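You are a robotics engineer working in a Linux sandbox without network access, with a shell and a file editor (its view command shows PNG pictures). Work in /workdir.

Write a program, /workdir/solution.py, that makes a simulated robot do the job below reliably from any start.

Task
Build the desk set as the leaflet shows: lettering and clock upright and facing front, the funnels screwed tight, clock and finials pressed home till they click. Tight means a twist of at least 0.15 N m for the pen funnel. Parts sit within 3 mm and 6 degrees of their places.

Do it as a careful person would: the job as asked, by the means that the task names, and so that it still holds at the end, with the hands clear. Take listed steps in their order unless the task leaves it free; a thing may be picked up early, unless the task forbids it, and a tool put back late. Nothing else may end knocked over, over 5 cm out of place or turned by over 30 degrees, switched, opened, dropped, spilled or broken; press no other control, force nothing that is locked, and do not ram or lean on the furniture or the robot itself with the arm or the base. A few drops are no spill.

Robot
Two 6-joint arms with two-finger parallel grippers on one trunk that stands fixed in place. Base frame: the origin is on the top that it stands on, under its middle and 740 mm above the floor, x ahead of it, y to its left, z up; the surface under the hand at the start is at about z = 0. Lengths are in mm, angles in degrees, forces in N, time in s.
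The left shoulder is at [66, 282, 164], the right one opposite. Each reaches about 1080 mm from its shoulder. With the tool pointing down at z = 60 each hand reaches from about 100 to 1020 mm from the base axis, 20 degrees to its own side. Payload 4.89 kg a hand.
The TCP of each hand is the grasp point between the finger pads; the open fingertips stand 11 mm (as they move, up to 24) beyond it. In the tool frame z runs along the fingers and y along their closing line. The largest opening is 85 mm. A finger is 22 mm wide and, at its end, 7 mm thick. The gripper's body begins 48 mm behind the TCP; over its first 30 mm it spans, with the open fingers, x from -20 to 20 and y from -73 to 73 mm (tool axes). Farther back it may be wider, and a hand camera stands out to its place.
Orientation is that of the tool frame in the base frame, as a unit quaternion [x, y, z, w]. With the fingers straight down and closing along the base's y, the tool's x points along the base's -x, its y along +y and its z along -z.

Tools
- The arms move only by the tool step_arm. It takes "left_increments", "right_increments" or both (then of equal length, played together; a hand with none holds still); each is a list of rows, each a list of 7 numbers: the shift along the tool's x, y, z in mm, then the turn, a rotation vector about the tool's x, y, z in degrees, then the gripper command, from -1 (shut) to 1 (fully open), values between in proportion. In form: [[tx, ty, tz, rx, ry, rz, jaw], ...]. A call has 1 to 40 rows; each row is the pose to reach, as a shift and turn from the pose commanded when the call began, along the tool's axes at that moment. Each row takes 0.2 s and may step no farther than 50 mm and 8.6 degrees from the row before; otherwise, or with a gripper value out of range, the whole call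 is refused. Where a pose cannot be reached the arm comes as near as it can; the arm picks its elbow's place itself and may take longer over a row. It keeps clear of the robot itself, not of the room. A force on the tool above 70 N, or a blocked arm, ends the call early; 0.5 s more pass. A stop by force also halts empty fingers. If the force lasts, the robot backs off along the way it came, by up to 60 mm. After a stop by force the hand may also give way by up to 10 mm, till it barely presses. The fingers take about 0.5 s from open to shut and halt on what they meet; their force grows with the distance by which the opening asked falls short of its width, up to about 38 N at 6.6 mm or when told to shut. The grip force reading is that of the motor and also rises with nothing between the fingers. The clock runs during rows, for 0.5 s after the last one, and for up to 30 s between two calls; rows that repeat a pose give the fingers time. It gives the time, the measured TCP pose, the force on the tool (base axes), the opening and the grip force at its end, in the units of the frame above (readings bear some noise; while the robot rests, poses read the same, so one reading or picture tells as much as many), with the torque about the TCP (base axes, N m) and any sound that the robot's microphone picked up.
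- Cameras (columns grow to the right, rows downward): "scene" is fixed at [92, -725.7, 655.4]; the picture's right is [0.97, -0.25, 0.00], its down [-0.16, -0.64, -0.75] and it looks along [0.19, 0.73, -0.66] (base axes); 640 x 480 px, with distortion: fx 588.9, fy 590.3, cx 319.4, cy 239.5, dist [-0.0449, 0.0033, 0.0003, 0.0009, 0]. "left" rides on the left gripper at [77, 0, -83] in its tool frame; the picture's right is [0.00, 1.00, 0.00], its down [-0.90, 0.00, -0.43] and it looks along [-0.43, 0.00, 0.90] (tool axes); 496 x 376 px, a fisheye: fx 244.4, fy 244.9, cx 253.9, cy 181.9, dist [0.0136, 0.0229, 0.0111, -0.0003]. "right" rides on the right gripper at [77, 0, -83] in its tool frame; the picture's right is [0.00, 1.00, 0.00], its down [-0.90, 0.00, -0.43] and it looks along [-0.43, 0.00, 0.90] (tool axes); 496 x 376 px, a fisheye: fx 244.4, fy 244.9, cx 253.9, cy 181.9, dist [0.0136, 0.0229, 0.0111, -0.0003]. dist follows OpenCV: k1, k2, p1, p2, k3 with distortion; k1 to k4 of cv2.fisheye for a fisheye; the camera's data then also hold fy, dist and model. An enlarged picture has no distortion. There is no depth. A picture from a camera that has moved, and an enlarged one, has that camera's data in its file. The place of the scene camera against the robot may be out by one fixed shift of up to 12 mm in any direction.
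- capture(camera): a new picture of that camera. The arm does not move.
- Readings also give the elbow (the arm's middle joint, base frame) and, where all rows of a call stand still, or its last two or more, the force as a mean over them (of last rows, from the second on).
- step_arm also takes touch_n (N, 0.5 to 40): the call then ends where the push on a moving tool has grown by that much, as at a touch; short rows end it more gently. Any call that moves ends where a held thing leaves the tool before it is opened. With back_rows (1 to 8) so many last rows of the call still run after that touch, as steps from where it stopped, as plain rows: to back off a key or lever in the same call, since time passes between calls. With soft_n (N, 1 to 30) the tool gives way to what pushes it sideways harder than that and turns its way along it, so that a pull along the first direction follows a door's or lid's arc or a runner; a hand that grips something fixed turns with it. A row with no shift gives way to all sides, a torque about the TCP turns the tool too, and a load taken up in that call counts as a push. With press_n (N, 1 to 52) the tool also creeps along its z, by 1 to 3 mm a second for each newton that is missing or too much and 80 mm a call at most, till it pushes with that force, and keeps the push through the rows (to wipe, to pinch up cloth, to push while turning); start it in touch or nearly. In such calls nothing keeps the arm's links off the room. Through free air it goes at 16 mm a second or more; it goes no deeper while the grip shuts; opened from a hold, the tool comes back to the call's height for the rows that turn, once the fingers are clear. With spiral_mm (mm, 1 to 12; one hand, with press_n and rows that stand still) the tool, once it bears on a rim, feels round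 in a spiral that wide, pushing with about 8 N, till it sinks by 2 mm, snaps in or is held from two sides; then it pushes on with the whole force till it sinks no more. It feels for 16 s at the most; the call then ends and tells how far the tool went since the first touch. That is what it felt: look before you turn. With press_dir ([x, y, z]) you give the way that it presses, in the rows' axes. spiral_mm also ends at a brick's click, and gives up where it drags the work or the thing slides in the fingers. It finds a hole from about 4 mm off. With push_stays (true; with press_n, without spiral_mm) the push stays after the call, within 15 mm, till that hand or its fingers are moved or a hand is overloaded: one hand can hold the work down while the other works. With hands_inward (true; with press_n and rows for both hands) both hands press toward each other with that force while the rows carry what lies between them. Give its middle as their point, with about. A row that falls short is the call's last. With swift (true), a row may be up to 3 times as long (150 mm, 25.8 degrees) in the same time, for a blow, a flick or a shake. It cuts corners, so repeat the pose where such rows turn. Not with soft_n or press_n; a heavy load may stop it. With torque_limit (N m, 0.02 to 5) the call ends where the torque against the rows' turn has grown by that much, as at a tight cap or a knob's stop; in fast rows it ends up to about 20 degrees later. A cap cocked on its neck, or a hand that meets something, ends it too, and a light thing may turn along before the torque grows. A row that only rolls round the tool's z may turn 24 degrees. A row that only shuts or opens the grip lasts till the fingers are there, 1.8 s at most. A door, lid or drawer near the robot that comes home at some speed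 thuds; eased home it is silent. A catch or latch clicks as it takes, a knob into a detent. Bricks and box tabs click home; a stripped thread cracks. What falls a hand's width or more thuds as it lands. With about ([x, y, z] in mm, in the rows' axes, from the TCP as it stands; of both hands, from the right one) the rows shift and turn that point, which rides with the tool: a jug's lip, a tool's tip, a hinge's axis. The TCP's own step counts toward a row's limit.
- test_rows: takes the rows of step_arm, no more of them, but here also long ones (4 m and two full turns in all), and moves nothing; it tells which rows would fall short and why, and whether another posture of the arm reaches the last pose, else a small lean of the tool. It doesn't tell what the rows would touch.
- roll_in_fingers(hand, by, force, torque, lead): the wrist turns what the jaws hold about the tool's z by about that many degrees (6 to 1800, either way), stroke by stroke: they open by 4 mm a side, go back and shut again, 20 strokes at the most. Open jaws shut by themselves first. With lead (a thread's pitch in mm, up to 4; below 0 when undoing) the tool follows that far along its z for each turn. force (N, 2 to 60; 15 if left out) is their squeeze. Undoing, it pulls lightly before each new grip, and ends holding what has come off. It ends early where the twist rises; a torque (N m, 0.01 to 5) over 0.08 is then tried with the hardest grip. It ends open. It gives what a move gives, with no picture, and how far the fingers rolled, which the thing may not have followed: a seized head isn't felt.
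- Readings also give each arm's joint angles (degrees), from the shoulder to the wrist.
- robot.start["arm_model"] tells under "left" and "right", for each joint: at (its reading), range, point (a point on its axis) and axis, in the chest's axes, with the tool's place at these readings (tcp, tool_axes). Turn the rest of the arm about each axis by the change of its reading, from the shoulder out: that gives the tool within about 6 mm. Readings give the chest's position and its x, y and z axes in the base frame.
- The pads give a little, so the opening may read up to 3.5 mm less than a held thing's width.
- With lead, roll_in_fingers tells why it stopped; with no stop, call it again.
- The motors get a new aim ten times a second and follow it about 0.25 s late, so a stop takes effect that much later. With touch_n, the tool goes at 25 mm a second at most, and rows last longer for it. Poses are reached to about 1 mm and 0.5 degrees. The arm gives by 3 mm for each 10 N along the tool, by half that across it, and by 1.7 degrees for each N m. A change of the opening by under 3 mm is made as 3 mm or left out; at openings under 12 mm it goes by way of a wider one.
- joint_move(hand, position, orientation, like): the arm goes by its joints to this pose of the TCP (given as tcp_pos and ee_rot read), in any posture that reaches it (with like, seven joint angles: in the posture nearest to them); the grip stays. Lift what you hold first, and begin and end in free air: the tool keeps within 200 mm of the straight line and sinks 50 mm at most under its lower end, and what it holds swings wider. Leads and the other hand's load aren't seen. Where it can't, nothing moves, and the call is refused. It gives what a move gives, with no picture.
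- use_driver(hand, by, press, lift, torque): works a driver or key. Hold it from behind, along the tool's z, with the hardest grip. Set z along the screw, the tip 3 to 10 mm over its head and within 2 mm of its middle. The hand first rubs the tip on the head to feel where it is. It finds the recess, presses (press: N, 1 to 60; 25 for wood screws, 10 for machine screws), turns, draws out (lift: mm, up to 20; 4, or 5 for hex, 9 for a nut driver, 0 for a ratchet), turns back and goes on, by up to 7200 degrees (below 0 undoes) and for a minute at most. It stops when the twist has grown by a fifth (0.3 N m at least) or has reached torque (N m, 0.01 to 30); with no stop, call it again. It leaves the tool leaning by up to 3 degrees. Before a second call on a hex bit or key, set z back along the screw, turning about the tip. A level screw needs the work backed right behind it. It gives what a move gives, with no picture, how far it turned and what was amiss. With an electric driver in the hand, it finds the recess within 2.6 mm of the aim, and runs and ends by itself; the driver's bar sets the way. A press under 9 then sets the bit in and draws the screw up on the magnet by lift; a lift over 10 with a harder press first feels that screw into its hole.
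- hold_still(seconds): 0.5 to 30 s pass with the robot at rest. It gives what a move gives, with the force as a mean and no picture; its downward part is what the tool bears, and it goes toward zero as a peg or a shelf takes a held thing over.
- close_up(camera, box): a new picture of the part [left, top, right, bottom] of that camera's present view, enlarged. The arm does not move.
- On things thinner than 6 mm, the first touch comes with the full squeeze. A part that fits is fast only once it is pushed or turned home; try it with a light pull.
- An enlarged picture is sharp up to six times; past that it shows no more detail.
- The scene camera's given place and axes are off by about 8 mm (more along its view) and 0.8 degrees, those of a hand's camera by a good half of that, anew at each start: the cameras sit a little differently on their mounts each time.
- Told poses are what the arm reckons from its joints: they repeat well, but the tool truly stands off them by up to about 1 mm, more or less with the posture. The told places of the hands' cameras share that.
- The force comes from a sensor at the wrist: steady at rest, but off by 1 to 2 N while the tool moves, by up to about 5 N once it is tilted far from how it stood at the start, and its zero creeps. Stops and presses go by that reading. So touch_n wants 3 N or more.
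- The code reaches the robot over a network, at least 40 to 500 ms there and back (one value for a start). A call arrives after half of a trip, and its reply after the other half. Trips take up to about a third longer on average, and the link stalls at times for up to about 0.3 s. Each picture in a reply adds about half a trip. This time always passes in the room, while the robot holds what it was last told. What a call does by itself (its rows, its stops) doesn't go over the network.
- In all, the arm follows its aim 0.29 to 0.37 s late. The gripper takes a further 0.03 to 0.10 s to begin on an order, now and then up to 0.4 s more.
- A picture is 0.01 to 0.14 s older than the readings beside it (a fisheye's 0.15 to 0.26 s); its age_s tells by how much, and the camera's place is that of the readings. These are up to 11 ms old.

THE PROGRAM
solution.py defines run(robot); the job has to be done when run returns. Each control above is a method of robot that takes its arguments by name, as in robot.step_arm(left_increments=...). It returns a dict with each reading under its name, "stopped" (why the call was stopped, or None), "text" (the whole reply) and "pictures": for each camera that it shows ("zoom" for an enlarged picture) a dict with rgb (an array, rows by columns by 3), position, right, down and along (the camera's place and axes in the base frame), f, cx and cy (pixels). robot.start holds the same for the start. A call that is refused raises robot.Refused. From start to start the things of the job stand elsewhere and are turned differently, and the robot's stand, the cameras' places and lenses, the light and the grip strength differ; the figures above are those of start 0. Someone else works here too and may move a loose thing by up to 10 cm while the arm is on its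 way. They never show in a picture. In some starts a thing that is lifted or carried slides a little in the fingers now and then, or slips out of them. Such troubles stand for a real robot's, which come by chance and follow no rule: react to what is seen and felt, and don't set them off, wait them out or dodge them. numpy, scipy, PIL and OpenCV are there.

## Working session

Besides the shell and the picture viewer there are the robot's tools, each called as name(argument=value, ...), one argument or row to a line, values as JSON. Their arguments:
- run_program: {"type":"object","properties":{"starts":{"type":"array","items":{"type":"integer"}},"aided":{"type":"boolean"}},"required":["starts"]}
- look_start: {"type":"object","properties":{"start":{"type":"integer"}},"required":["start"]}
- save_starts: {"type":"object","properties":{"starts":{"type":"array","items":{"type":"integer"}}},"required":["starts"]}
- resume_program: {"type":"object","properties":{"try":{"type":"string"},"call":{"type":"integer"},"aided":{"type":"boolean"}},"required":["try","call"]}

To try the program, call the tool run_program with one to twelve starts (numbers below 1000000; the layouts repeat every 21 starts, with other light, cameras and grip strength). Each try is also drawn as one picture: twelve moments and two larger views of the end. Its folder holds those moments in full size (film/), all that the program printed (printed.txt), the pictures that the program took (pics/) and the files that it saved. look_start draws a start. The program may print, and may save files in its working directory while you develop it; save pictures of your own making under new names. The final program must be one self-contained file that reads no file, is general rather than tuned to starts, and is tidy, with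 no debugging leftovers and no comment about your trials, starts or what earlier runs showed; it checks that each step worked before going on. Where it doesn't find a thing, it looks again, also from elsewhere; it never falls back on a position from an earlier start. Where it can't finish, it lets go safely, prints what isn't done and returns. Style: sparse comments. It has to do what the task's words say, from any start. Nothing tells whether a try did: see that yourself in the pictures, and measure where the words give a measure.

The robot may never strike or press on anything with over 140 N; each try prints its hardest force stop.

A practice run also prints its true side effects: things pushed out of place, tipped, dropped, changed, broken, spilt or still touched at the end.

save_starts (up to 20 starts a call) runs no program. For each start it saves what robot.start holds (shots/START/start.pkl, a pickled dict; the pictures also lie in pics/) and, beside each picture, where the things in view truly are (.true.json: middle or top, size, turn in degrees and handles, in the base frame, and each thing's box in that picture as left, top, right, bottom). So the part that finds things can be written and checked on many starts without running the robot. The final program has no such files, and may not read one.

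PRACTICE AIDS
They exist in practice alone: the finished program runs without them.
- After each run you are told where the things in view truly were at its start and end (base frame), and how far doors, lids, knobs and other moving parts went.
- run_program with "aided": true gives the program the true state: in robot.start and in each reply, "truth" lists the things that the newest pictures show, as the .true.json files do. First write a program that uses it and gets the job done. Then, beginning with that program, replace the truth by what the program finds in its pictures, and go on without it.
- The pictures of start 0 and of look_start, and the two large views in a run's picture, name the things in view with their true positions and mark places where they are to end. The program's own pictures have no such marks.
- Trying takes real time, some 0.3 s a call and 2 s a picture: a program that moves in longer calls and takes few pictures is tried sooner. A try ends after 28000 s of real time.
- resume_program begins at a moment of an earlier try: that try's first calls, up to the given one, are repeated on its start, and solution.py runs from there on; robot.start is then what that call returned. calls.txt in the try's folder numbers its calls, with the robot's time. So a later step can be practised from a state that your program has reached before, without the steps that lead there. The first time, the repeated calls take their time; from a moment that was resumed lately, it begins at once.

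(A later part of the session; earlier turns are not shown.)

```bash
cd /workdir; cat dev/p4_kinds.py dev/p6_plan.py
```

```text
# ---------------------------------------------------------------- the things
# A part's origin is the middle of its foot, z is up and -y is its front. The clock's z points out of its dial.

class Piece:
    """A convex part of a thing or, with a face, a flat patch. Higher layers lie on top; marks tell twins apart."""

    def __init__(self, colour, points, layer=0, face=None, trust=1.0, against=None, mark=False):
        self.colour, self.points, self.layer, self.face = colour, np.array(points, float), layer, face
        self.middle, self.trust, self.against, self.mark = self.points.mean(0), trust, against, mark


def lathe(*profile, sides=40):
    rim = np.array([heading(a) for a in np.arange(sides) * 360 / sides])
    return np.vstack([r * rim + z * Z for r, z in profile])


def ball(radius, z):
    return lathe(*[(radius * np.cos(a), z + radius * np.sin(a)) for a in np.linspace(-1.5, 1.5, 17)], sides=28)


def cuboid(low, high):
    return np.unique(np.array(list(itertools.product(*zip(low, high))), float), axis=0)


def plate(x, y, z, half_x, half_y):
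    return cuboid((x - half_x, y - half_y, z), (x + half_x, y + half_y, z))


class Grip:
    """The tool's pose in a part's frame: the fingers close across the point, and their tips stand beyond it."""

    def __init__(self, point, width, beyond, roll, tilt=0, aside=0.0, cost=0.0):
        self.tool = frame(point) @ turn(Z, roll) @ turn(Y, tilt) @ DOWN @ shift(aside, 0, beyond - tip(width))
        self.point, self.width, self.cost = np.array(point, float), width, cost


def corner_grip(z, width, roll, tilt, cost=0.0):
    """A slanting grip whose pads reach down the part's axis to this height with a corner."""
    return Grip(z * Z, width, 0, roll, tilt, 11 * np.sign(tilt), cost)


def placed(T, grips):
    for grip in grips:
        grip.tool, grip.point = T @ grip.tool, apply(T, grip.point)
    return grips


def upended(height, grips):
    return placed(shift(z=height) @ turn(Y, 180), grips)


def slantwise(width, heights, depths, rolls=(0, 180, 10, 190, -10, 170), cost=0.0):
    """Grips that suit a part both lying and standing: the pads' corners reach so deep past its axis when it lies."""
    return [Grip(z * Z - np.sign(tilt) * depth * heading(roll), width, 0, roll, tilt, -11 * np.sign(tilt),
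                 cost + abs(z - heights[0]) / 3 + 2 * (depths[0] - depth) + abs(wrap(roll, 90)))
            for z in heights for depth in depths for roll in rolls for tilt in (35, 45, 55, -35, -45)]


def crosswise(width, heights, depths, rolls=(0, 180, 10, 190, -10, 170)):
    """Grips that carry a lying part as it lies."""
    return [Grip((0, 0, z), width, beyond, roll, side * tilt,
                 cost=abs(z - heights[0]) / 2 + 2 * (depths[0] - beyond) + abs(wrap(roll, 90)) / 2 + abs(tilt - 90) / 4)
            for z in heights for beyond in depths for roll in rolls for side in (1, -1) for tilt in (90, 70, 110, 130)]


def leaning(z, width, tilts):
    """Grips on a standing round part that has no room straight above it."""
    return [corner_grip(z, width, roll, tilt, abs(tilt) / 5) for roll in range(0, 360, 20) for tilt in tilts]


def face_down(height, width):
    """Grips on a disc that lies on its face: slanting ones turn it over, straight ones carry it as it lies."""
    return upended(height, leaning(0.9, width, (60, 53, -42))
                   + [Grip((0, 0, 5), width, 4, roll) for roll in range(0, 360, 30)])


def endwise(middle, length, depths):
    """Grips on both ends of a lying part."""
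    return placed(shift(z=middle) @ turn(Y, 90),
                  [corner_grip(-depth, length, roll, tilt, 15 - depth + abs(tilt) / 5)
                   for depth in depths for roll in (90, 270) for tilt in (0, 20, -20, 35, -35, 50, -50)])


class Kind:
    """What a thing looks like, the room it takes, how it may rest, and how it is held to fit it or to turn it.

    release is how much wider the fingers open to leave it in its place.
    """

    def __init__(self, name, colours, pieces, blocks=None, ups=(Z,), twins=(), grips=(), turning=(),
                 release=9, fixture=False):
        self.name, self.colours, self.pieces, self.release, self.fixture = name, colours, pieces, release, fixture
        self.points = np.vstack([p.points for p in pieces])
        self.low, self.high = self.points.min(0), self.points.max(0)
        self.middle, self.radius = (self.low + self.high) / 2, np.linalg.norm(self.high - self.low) / 2
        self.blocks = blocks or [block(self.low, self.high)]
        self.round = len(self.blocks[0][1]) == 2
        self.rests = [self.resting(unit(np.array(up, float))) for up in ups]
        self.twins = [frame(self.middle) @ R @ frame(-self.middle) for R in (np.eye(4), *twins)]
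        self.grips, self.turning = list(grips), list(turning)
        grid = [np.linspace(a + 2, b - 2, int((b - a) / 14) + 2) for a, b in zip(self.low, self.high)]
        self.beads = np.array([(*p, 2.0) for p in itertools.product(*grid)])

    def resting(self, up):
        """The pose on the level z = 0 with this direction of the part upward and its middle over the origin."""
        R = turn(unit(np.cross(up, Z)) if abs(up[2]) < 0.999 else Y, angle_between(up, Z))
        return moved(R, np.r_[-apply(R, self.middle)[:2], -apply(R, self.points)[:, 2].min()])


class Thing:
    def __init__(self, kind, T, sunk=-50.0, seat=None):
        self.kind, self.T, self.sunk, self.seat = kind, T, sunk, seat
        self.holder, self.settled, self.oriented, self.fitted, self.laid = None, False, False, False, []

    @property
    def pieces(self):
        return [piece for piece in self.kind.pieces if self.oriented or not piece.mark]

    @property
    def middle(self):
        return apply(self.T, self.kind.middle)

    @property
    def pivot(self):
        """The point about which the part may lean: between the pads, or in the hole that it stands in."""
        if self.holder:
            return self.holder.held.point
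        depth = self.sunk - self.T[2, 3]
        return Z * depth / 2 if depth > 0 else self.kind.middle

    def pose_in(self, view):
        return view.tool @ self.holder.held.pose if self.holder is view.hand else self.T

    def middle_in(self, view):
        return apply(self.pose_in(view), self.kind.middle)

    def blocks(self):
        return [(self.T @ T, half) for T, half in self.kind.blocks]


def socket(x, y, half_x, half_y):
    return [Piece(GOLD, plate(x, y, TOP, half_x + 1.15, half_y + 1.15), 1, Z),
            Piece(PLAIN, plate(x, y, TOP, half_x, half_y), 2, Z, against=GOLD)]


def slab(half_x, half_y, top):
    return [Piece(SLATE, cuboid((-half_x, -half_y, 0), (half_x, half_y, top)), trust=0.5),
            Piece(SLATE, plate(0, 0, top, half_x, half_y), 1, Z)]


TOP, STUD_TOP = 22.0, 39.0
CASE_AT, PILLARS_AT, STUDS_AT = (0, 26), [(-46, -34), (46, -34)], [(-88, 18), (88, 18)]
RACK_TOP, BOARD_TOP = 36.0, 12.0
ANY_ROLL, SQUARE = range(0, 360, 15), range(0, 360, 90)
HALF_TURNS = [turn(axis, 180) for axis in (X, Y, Z)]

FRAMES = socket(*CASE_AT, 29.4, 12.4) + socket(*PILLARS_AT[0], 8.17, 8.17) + socket(*PILLARS_AT[1], 8.17, 8.17)
SOCKETS = Kind('sockets', [GOLD], FRAMES)
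BASE = Kind('base', [GREEN],
            [Piece(GREEN, cuboid((-120, -58, 0), (120, 58, TOP)), trust=0.3), *FRAMES,
             *[Piece(PLAIN, lathe((3, TOP), (3, 37.8), (1.8, STUD_TOP)) + (*at, 0), 3, against=GREEN)
               for at in STUDS_AT]],
            [block((-120, -58, 0), (120, 58, TOP)), *[rod(3, TOP, STUD_TOP, *at) for at in STUDS_AT]], fixture=True)
SOCKET_WIDTH = 41
SOCKET_GRIPS = [Grip((*CASE_AT, TOP), SOCKET_WIDTH, 7, roll) for roll in (90, 270)]
RACK = Kind('rack', [SLATE], slab(55, 100, RACK_TOP), fixture=True)
BOARD = Kind('board', [SLATE], slab(55, 100, BOARD_TOP),
             [block((-55, -100, 0), (55, 100, BOARD_TOP)),
              *[rod(2.5, 0, top, x, y) for x in (-28, 28) for y, top in ((-70, 17), (0, 20), (70, 22))]], fixture=True)
NEXT_DOOR = Kind("neighbour's work", [SLATE], slab(105, 50, 37),
                 [block((-120, -58, 0), (120, 70, 38)), block((-110, -38, 0), (110, 70, 120)),
                  block((-130, 55, 0), (200, 600, 170)),
                  block((-25, -45, 0), (310, 600, 12), shift(150) @ turn(Y, -60)),
                  block((230, -45, 0), (400, 600, 200))], fixture=True)
LEAFLET = Kind('leaflet', [GREEN],
               [Piece(GREEN, apply(shift(y=-96.5) @ turn(X, 60), cuboid((58.5, 15.3, 0), (196.7, 81.9, 0))))],
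               [block((-213, 0, -12), (213, 310, 3), shift(y=-96.5) @ turn(X, 60)),
                block((-213, -35, 0), (213, 100, 105)), block((-213, 20, 0), (213, 100, 205))], fixture=True)

RECESS = shift(0, -11, 60) @ turn(X, 90)
CASE = Kind('clock case', [WOOD],
            [Piece(WOOD, cuboid((-28, -11, 0), (28, 11, 88))),
             Piece(WOOD, apply(RECESS, lathe((19.6, 0))), 1, -Y, mark=True)],
            ups=(-Y, Z, X), twins=HALF_TURNS,
            grips=[Grip((0, 0, 66), 56, 6, roll) for roll in (90, 270)],
            turning=slantwise(56, (56,), (9.8,), (90, 270)) + upended(88, slantwise(56, (56,), (9.8,), (90, 270)))
            + crosswise(56, (44, 28, 60), (7,), (90, 270)) + slantwise(22, (56,), (21,), (0, 180)))
CLOCK = Kind('clock', [GOLD, PALE, DARK],
             [Piece(DARK, lathe((17.5, 0), (18.5, 1), (18.5, 7.5)), trust=0.3),
              Piece(GOLD, lathe((22.5, 7.5), (22.5, 14.8), (21, 17))),
              Piece(PALE, lathe((19, 17)), 1, Z, against=GOLD),
              Piece(RED, [(0, 9.9, 17), (-3, 17.1, 17), (3, 17.1, 17)], 2, Z, trust=2, mark=True)],
             [rod(22.5, 0, 17)], ups=(Z, -Z), release=21,
             grips=[corner_grip(8.8, 45, 90 + roll, tilt, abs(tilt - 50) / 5 + abs(roll) / 4)
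                    for roll in (0, 22, -22, 45, -45, 58, -58) for tilt in (35, 42, 50, 57, 63)],
             turning=[Grip((0, 0, 12), 45, 8, roll) for roll in ANY_ROLL] + leaning(2, 45, (20, -20, 35))
             + face_down(17, 45))
CLOCK_IN_CASE = shift(0, -3.5, 60) @ turn(X, 90)
CASED_CLOCK = Kind('cased clock', [WOOD, PALE],
                   [CASE.pieces[0],
                    *[Piece(p.colour, apply(CLOCK_IN_CASE, p.points), p.layer, -Y if p.layer else None,
                            against=p.against) for p in CLOCK.pieces[1:]]],
                   CASE.blocks + [(CLOCK_IN_CASE @ T, half) for T, half in CLOCK.blocks], ups=(-Y, Z, X),
                   grips=CASE.grips, turning=[grip for grip in CASE.turning if grip.width > 45])
PILLAR = Kind('pillar', [GOLD],
              [Piece(GOLD, cuboid((-6.9, -6.9, 0), (6.9, 6.9, 52))),
               Piece(GOLD, plate(0, 0, 52, 6.9, 6.9), 1, Z, mark=True),
               Piece(GOLD, plate(4.95, 0, 52, 1.95, 1.38), 2, Z, mark=True),
               Piece(GOLD, cuboid((6.9, -1.38, 17), (6.9, 1.38, 52)), 2, X, trust=0.5, mark=True),
               Piece(GOLD, lathe((2.8, 52), (2.8, 56.2), (1.55, 58)), 3)],
              [block((-7, -7, 0), (7, 7, 52)), rod(2.8, 52, 58)],
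              ups=(Z, X), twins=[turn(Z, a) for a in (90, 180, 270)],
              grips=[Grip((0, 0, 42), 14, 10, roll, cost=2 * (roll % 180 > 0)) for roll in SQUARE],
              turning=slantwise(14, (36,), (6,), SQUARE) + crosswise(14, (27, 14, 40), (5,), SQUARE))
SIGN = Kind('sign', [DARK],
            [Piece(PLAIN, cuboid((-42.5, -1, 0), (42.5, 1, 34))),
             Piece(DARK, cuboid((-42.5, -1, 0), (42.5, -1, 34)), 1, -Y),
             Piece(PLAIN, plate(0, 0, 34, 42.5, 1), 2, Z)],
            ups=(-Y,), twins=[turn(Z, 180)],
            grips=[Grip((0, 0, 27), 2, 8, roll) for roll in (0, 180)], release=4)
FINIAL = Kind('finial', [GOLD],
              [Piece(GOLD, lathe((8, 0), (8, 8.85), (3.6, 11.3))), Piece(GOLD, ball(7.45, 17.4))],
              [rod(8, 0, 25)], ups=(Z, (1, 0, -0.05)),
              grips=[Grip((0, 0, 6), 16, 4, roll) for roll in ANY_ROLL],
              turning=slantwise(16, (16.5, 19), (6.6, 5)) + crosswise(16, (11, 3, 20), (5.5, 2.5))
              + endwise(12.4, 25, (6, 3)) + leaning(1, 16, (20, -20, 35)))
ROSETTE = Kind('rosette', [GOLD],
               [Piece(GOLD, lathe((16, 0), (16, 6), (10, 8), (3.5, 9))),
                Piece(GOLD, lathe((3.46, 9)), 1, Z, trust=0.5)],
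               [rod(16, 0, 9)], ups=(Z, (0.67, 0, 0.74)),
               grips=[Grip((0, 0, 4), 32, 3, roll) for roll in ANY_ROLL],
               turning=leaning(0.7, 32, (15, -15, 30, -30, 42, -42)) + face_down(9, 32))
FUNNEL = Kind('funnel', [DARK, GOLD],
              [Piece(DARK, lathe((9.1, 0), (11.6, 55.2))), Piece(GOLD, lathe((12.25, 55.2), (12.25, 60))),
               Piece(DARK, lathe((10.55, 60)), 1, Z, against=GOLD)],
              [rod(12, 0, 60)], ups=(Z, (1, 0, 0.045), (1, 0, 0.3), (1, 0, -0.2)),
              grips=[Grip((0, 0, 50), 24, 12, roll) for roll in ANY_ROLL],
              turning=slantwise(22, (44, 54, 32), (9, 5.5)) + crosswise(22, (36, 48, 22, 12), (7, 3.5))
              + endwise(30, 60, (7.5, 3)) + leaning(37, 24, (20, -20, 35)))
PEN = Kind('pen', [RED],
           [Piece(GOLD, lathe((0.6, 0), (4.4, 14))), Piece(RED, lathe((4.4, 14), (5.2, 30), (5.2, 68))),
            Piece(GOLD, lathe((5.7, 68), (5.7, 72.5))), Piece(RED, lathe((5.2, 72.5), (2.7, 148), (1.2, 150)))],
           [rod(5.7, 0, 150)], ups=((1, 0, 0.0),),
           grips=[Grip((0, 0, 112), 8, 12, roll) for roll in ANY_ROLL] + slantwise(10, (96,), (4.2,), (0, 180), 20),
           turning=crosswise(11, (70, 45, 95), (4,)))


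# ---------------------------------------------------------------- choosing hands and grips

class Place:
    """Where a part belongs on the base, on which earlier parts it rests, and how deep it goes in along its way."""

    def __init__(self, kind, pose, depth, hosts=(), way=-Z, sunk=TOP):
        self.kind, self.pose, self.depth, self.hosts, self.way, self.sunk = kind, pose, depth, hosts, way, sunk
        self.standoff = depth + (STANDOFF if way[2] else 8)
        self.thing = None

    def goal(self, base):
        """The part's pose as its hosts stand now."""
        if len(self.hosts) == 2:
            a, b = (apply(host.thing.T, (5, 0, 52)) for host in self.hosts)
            return upright((a + b) / 2 - self.depth * Z, np.degrees(np.arctan2(*(b - a)[1::-1])))
        if self.hosts:
            host = self.hosts[0]
            mouth = apply(inv(host.pose), self.pose[:3, 3] - self.depth * self.way)
            if self.kind.round and self.way[2]:
                return moved(base.T @ self.pose, apply(host.thing.T, mouth) - apply(base.T @ host.pose, mouth))
            return host.thing.T @ inv(host.pose) @ self.pose
        return base.T @ self.pose


def places():
    """The leaflet's steps, in their order."""
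    case = Place(CASE, shift(*CASE_AT, TOP - 10), 10)
    clock = Place(CLOCK, case.pose @ CLOCK_IN_CASE, 7.5, [case], Y)
    pillars = [Place(PILLAR, upright((*at, TOP - 12), 180 * (at[0] > 0)), 12) for at in PILLARS_AT]
    sign = Place(SIGN, shift(0, PILLARS_AT[0][1], TOP + 4), 36, pillars)
    finials = [Place(FINIAL, pillar.pose @ shift(z=52), 6, [pillar]) for pillar in pillars]
    rosettes = [Place(ROSETTE, shift(*at, TOP), STUD_TOP - TOP) for at in STUDS_AT]
    funnels = [Place(FUNNEL, shift(*at, TOP + 9), STUD_TOP - TOP - 9) for at in STUDS_AT]
    pens = [Place(PEN, funnel.pose @ shift(z=15), 45, [funnel], sunk=TOP + 69) for funnel in funnels]
    return [case, clock, *pillars, sign, *finials, *rosettes, *funnels, *pens]


class Load:
    def __init__(self, thing, pose, width, point):
        self.thing, self.pose, self.width, self.point = thing, pose, width, point
        self.down, self.unsure, self.attempts = -(thing.T @ inv(pose))[2, :3], False, 0

    def grip(self):
        grip = Grip(self.point, self.width, 0, 0)
        grip.tool = inv(self.pose)
        return grip

    def fit_for_use(self):
        """Whether the part may be fitted as it is held: pressing and screwing want the fingers along its axis."""
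        kind = self.thing.kind
        slant = angle_between(self.pose[:3, 2], -Z)
        return kind is SIGN or self.attempts < 2 and slant < {FUNNEL: 4, FINIAL: 25}.get(kind, 180)

    def beads(self):
        beads = carried(self.pose, self.thing.kind.beads)
        return np.vstack([beads, beads + (0, 0, 25, 0)]) if self.unsure else beads


class Move:
    """One carry: to the part's place (spun about its own axis), or else to a resting pose, let go with a lean."""

    def __init__(self, hand, grip, spare, spin=np.eye(4), rest=None, lean=None):
        self.hand, self.grip, self.spare, self.spin, self.rest, self.lean = hand, grip, spare, spin, rest, lean


SPARES, RELEASE, STANDOFF, APPROACH, RETREAT = (16, 9), 9, 30, 55, 25
TOPPLES = [(30, 2), (50, 2), (62, 3), (68, 4), (70, 8)]


def shifted(poses, offsets):
    """Each pose with each of the offsets added to its position."""
    poses = np.repeat(poses[:, None], len(offsets), 1)
    poses[..., :3, 3] += offsets
    return poses


def effort(space, tools, width, spare, out, back=RETREAT, loose=False):
    """How awkward it is to take or leave a part at each tool pose; infinite where it can't be done.

    The part goes in or out by the shift out. A loose one may also come back the way the hand went.
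    """
    cost = np.full(len(tools), np.inf)
    some = np.flatnonzero(space.slack(tools, width + spare) > 0)
    if len(some):
        backs = space.slack(tools[some, None] @ np.array([shift(z=-d) for d in (10, back / 2, back)]),
                            min(width + spare, OPEN))
        lifts = space.slack(shifted(tools[some], np.outer((0, 0.5, 1), out)), width)
        q = space.arm.joints(tools[some])
        limit = np.minimum(q - JOINT_RANGE[:, 0], JOINT_RANGE[:, 1] - q).min(1)
        strain = np.maximum(0, 14 - backs[:, -1]) + np.maximum(0, 20 - limit) / 2
        cost[some] = np.where(backs.min(1) > 0, strain + np.where(lifts.min(1) > 0, 0, 8 if loose else np.inf), np.inf)
    return cost


def way_out(thing):
    """The lift that frees a part from where it stands."""
    if thing.sunk > thing.T[2, 3]:
        return thing.T[:3, 2] * (thing.sunk - thing.T[2, 3] + STANDOFF)
    return Z * (STANDOFF + 10)


def takes(space, thing, grips):
    """The grips by which a hand can take the thing, as (cost, grip, spare opening)."""
    best = {}
    for width, (k, spare) in itertools.product({g.width for g in grips}, enumerate(SPARES)):
        some = [g for g in grips if g.width == width and g not in best and (thing.T @ g.tool)[2, 2] < -0.3]
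        if some:
            costs = effort(space, thing.T @ np.array([g.tool for g in some]), width, spare, way_out(thing),
                           APPROACH, not thing.seat)
            best.update({g: (cost + g.cost + 6 * k, g, spare) for cost, g in zip(costs, some) if cost < np.inf})
    return list(best.values())


def fittings(space, place, base, grips):
    """For each grip with which a hand can fit the part: the costs and the spins about the part's axis."""
    goal, out = place.goal(base), -base.T[:3, :3] @ place.way * place.standoff
    spins = np.array([turn(Z, a) for a in ANY_ROLL] if place.kind.round and place.way[2] else [np.eye(4)])
    found, alike = {}, {}
    for grip in grips:
        roll = turn(Z, yaw_of(grip.tool @ turn(Z, 90))) if len(spins) > 1 else np.eye(4)
        key = np.round(inv(roll) @ grip.tool, 2).tobytes().replace(np.float64(-0.0).tobytes(), np.float64(0).tobytes())
        if key not in alike:
            alike[key] = effort(space, goal @ spins @ inv(roll) @ grip.tool, grip.width, place.kind.release, out)
        if alike[key].min() < np.inf:
            found[grip] = alike[key] + 2 * (place.kind is FUNNEL) * np.isinf(alike[key]).sum(), spins @ inv(roll)
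    return found


def prop_poses():
    """Poses, in the case's frame, at which shut fingers touch its back, and how far from the clock's axis they do."""
    fingers, poses, misses = finger_beads(0), [], []
    leans = [(0, 0), *itertools.product(range(-90, 91, 30), (12, 25, 40, 55))]
    for (x, z), (side, tilt), roll in itertools.product(((0, 60), (0, 80), (13, 80), (-13, 80)),
                                                        leans, range(0, 360, 45)):
        T = shift(x, 0, z) @ turn(Z, side) @ turn(X, -tilt) @ DOWN @ turn(Z, roll) @ shift(z=3 - tip(0))
        behind = carried(T, fingers)
        behind = behind[(np.abs(behind[:, 0]) < 29 + behind[:, 3]) & (behind[:, 2] < 89 + behind[:, 3])]
        x, y, z, radius = behind[np.argmin(behind[:, 1] - behind[:, 3])]
        if abs(x) < 22:
            poses.append(moved(T, Y * (11 + radius - y)))
            misses.append(np.hypot(2 * x, z - 60))
    return np.array(poses), np.array(misses)


def props(cell, hand, case, tools):
    """For each of the hand's poses at the clock, the other hand's behind the case, as (cost, pose), best first."""
    helper = cell.other(hand)
    poses, misses = prop_poses()
    poses, back = case.T @ poses, case.T[:3, 1]
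    slack = cell.space(helper, [case]).slack(shifted(poses, np.outer((0, 3), back)), 0).min(1)
    poses, slack, misses = poses[slack > 0], slack[slack > 0], misses[slack > 0]
    q = helper.arm.joints(poses)
    limit = np.minimum(q - JOINT_RANGE[:, 0], JOINT_RANGE[:, 1] - q).min(1)
    strain = np.maximum(0, 12 - slack) + np.maximum(0, 20 - limit) / 2 + 5 * (1 + poses[:, :3, 2] @ back) + misses / 5
    found, arms = [], arm_beads(helper, q, 0)
    for tool in tools:
        gaps = gap_between(arms, arm_beads(hand, hand.arm.joints(tool), 45)) - ARM_GAP if len(poses) else slack
        costs = strain + np.maximum(0, 10 - gaps) + 8 * np.maximum(0, 1 - gaps)
        found.append([(costs[k], poses[k]) for k in np.argsort(costs) if gaps[k] > -7])
    return found


def pressings(cell, hand, place, grips):
    """As fittings, for the clock: only the grips that leave the other hand room behind the case."""
    fits = fittings(cell.space(hand, cell.loose(CLOCK)), place, cell.base, grips)
    backings = props(cell, hand, place.hosts[0].thing, [place.goal(cell.base) @ grip.tool for grip in fits])
    return {grip: (costs + found[0][0], spins)
            for (grip, (costs, spins)), found in zip(fits.items(), backings) if found}


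def roomy(cell, T, limit):
    """Whether, with the base at this pose, the two hands could press the clock in with no more than so much strain."""
    trial, (case, clock, *_) = copy(cell), places()
    trial.base, case.thing = Thing(BASE, T), Thing(CASE, T @ case.pose)
    trial.things = [trial.base, case.thing] + [t for t in cell.things if t.kind not in (BASE, CASE)]
    return any(costs.min() + grip.cost < limit for hand in cell.hands
               for grip, (costs, _) in pressings(trial, hand, clock, CLOCK.grips).items())


def drags(cell):
    """Small clear moves of the base to where there is room for the clock, as (hand, tool poses in the case's socket).

    Parted fingers are stiff only across the socket, so they turn the base or shift it that way.
    """
    base = cell.base
    blocks = cell.body() + [b for t in cell.things if base not in (t, t.seat) for b in t.blocks()]
    options = itertools.product((0, 13, -13, 23, -23, 50, -50), (0, 20, -20, 40, -40))
    for angle, way in sorted(options, key=lambda o: abs(o[0]) ** 1.2 + abs(o[1]))[1:]:
        goal = base.T @ shift(y=way) @ turn(Z, angle)
        path = np.array([base.T] + line(base.T, goal @ turn(Z, 4 * np.sign(angle)), 4, 2))
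        beads = carried(path, BASE.beads)
        gaps, rear = block_gap(blocks, beads), beads[..., 0].min(1)
        if gaps.min() < min(gaps[0] - 1, 10) or rear.min() < min(rear[0], PLAN[0, 0, 0] + 20):
            continue
        holds = [(hand, path @ grip.tool) for hand in cell.hands for grip in SOCKET_GRIPS]
        costs = [effort(cell.space(hand, [base]), tools, SOCKET_WIDTH, 0, 40 * Z).max() for hand, tools in holds]
        if min(costs) < np.inf and roomy(cell, goal, 22):
            yield holds[int(np.argmin(costs))]


def free_spots(cell, thing):
    """Bare places on the table, the roomiest near the thing first."""
    spots = np.array([(x, y, 20.0, 0) for x in range(130, 520, 26) for y in range(-420, 421, 26)])
    blocks = cell.body(110) + [b for t in cell.things if t is not thing for b in t.blocks()]
    room = block_gap(blocks, spots[:, None], 90.0) - thing.kind.radius / 2
    order = np.argsort(0.12 * np.linalg.norm(spots[:, :2] - thing.middle[:2], axis=1) - room)
    chosen = []
    for spot in spots[order][room[order] > 22, :3] * [1, 1, 0]:
        if all(np.linalg.norm(spot - other) > 45 for other in chosen):
            chosen.append(spot)
    return chosen[:14]


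def laying(kind, rest, grip):
    """The lean from a resting pose with which this grip can leave the part, or None. A disc may topple flat."""
    leans = [np.eye(4)]
    if kind in (CLOCK, ROSETTE) and rest[2, 2] > 0.999:
        side = unit(grip.tool[:3, 2] * [-1, -1, 0])
        for angle, drop in TOPPLES:
            cos, sin, _ = heading(angle)
            leans.append(moved(kind.resting(cos * Z + sin * side), drop * Z - kind.high[0] * (1 - cos) * side))
    for lean in leans:
        tool = rest @ lean @ grip.tool
        palm, fingers = (block_gap([TABLE], carried(tool, spheres)) for spheres in (PALM, finger_beads(grip.width)))
        if tool[2, 2] < -0.3 and palm > 6.5 and fingers > 0.45:
            return lean
    return None


def plan(cell, thing, place, prefer=None):
    """The next carry that brings the thing to its place or nearer to that, with its cost; None if there is none."""
    kind = thing.kind
    spaces = {hand: cell.space(hand, [thing]) for hand in cell.hands}
    present = [thing.holder.held.grip()] if thing.holder else []
    grips = kind.grips + [grip for grip in present if thing.holder.held.fit_for_use()]
    fits = {hand: pressings(cell, hand, place, grips) if kind is CLOCK else fittings(space, place, cell.base, grips)
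            for hand, space in spaces.items()}

    def swing(hand, A, B):
        return np.linalg.norm((hand.arm.joints(A) - hand.arm.joints(B)) * LEVERS, axis=-1) / 150

    def dislike(hand, grip):
        return 15 * cell.tried.count((hand, grip)) + 12 * (prefer not in (None, hand))

    def ways_to_hold(hand, part, grips):
        if part.holder:
            return [(0, grip, RELEASE) for grip in present if grip in grips and hand is part.holder]
        return takes(spaces[hand], part, [grip for grip in grips if grip not in present])

    def direct(part):
        moves = []
        for hand in cell.hands:
            for cost, grip, spare in ways_to_hold(hand, part, list(fits[hand])):
                costs, spins = fits[hand][grip]
                goals = place.goal(cell.base) @ spins @ grip.tool
                costs = costs + np.nan_to_num(swing(hand, part.T @ grip.tool, goals))
                cost += (dislike(hand, grip) * (part is thing)
                         + np.linalg.norm(part.middle - hand.arm.foot * hand.arm.mirror) / 200)
                moves.append((cost + costs.min(), Move(hand, grip, spare, spins[costs.argmin()])))
        return min(moves, key=lambda m: m[0], default=(np.inf, None))

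    def turnable(part):
        return min([cost for hand in cell.hands for cost, _, _ in takes(spaces[hand], part, righting)],
                   default=np.inf), None

    best = straight = direct(thing)
    if best[0] < (np.inf if present else 45):
        return best
    holds = [(hand, *take) for hand in cell.hands
             for take in ways_to_hold(hand, thing, kind.turning + kind.grips + present)]
    ready = next((rest for rest in kind.rests if rest[2, 2] > 0.999), kind.rests[0])
    for rest, onward in [(ready, direct)] + [(rest, turnable) for rest in kind.rests if rest[2, 2] < 0.1][:1]:
        if onward is turnable:
            righting = [grip for grip in kind.turning + kind.grips if laying(kind, np.eye(4), grip) is not None]
        lays = [(cost + dislike(hand, grip) + 30 * (1 - lean[2, 2]), hand, grip, spare, lean)
                for hand, cost, grip, spare in holds if (lean := laying(kind, rest, grip)) is not None]
        for spot in free_spots(cell, thing):
            poses, ways = np.array([upright(spot, yaw) @ rest for yaw in range(0, 360, 20)]), []
            for cost, hand, grip, spare, lean in sorted(lays, key=lambda lay: lay[0])[:6]:
                tools = poses @ lean @ grip.tool
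                costs = effort(spaces[hand], tools, grip.width, RELEASE, STANDOFF * Z)
                costs += cost + np.nan_to_num(swing(hand, thing.T @ grip.tool, tools))
                ways += [(c, k, Move(hand, grip, spare, rest=poses[k], lean=lean))
                         for k, c in enumerate(costs) if c < np.inf]
            after = {}
            for cost, k, move in sorted(ways, key=lambda w: w[0]):
                fresh = k not in after and not any(np.allclose(poses[k], old) for old in thing.laid)
                if fresh and len(after) < (2 if kind.round and kind is not CLOCK and onward is direct else 9):
                    after[k] = onward(Thing(kind, poses[k]))[0]
                    best = min(best, (cost + after[k] + (25 if onward is direct else 75), move), key=lambda b: b[0])
            if best[0] < (60 if onward is direct else 110) and best is not straight:
                break
        if best[1]:
            break
    return best
```

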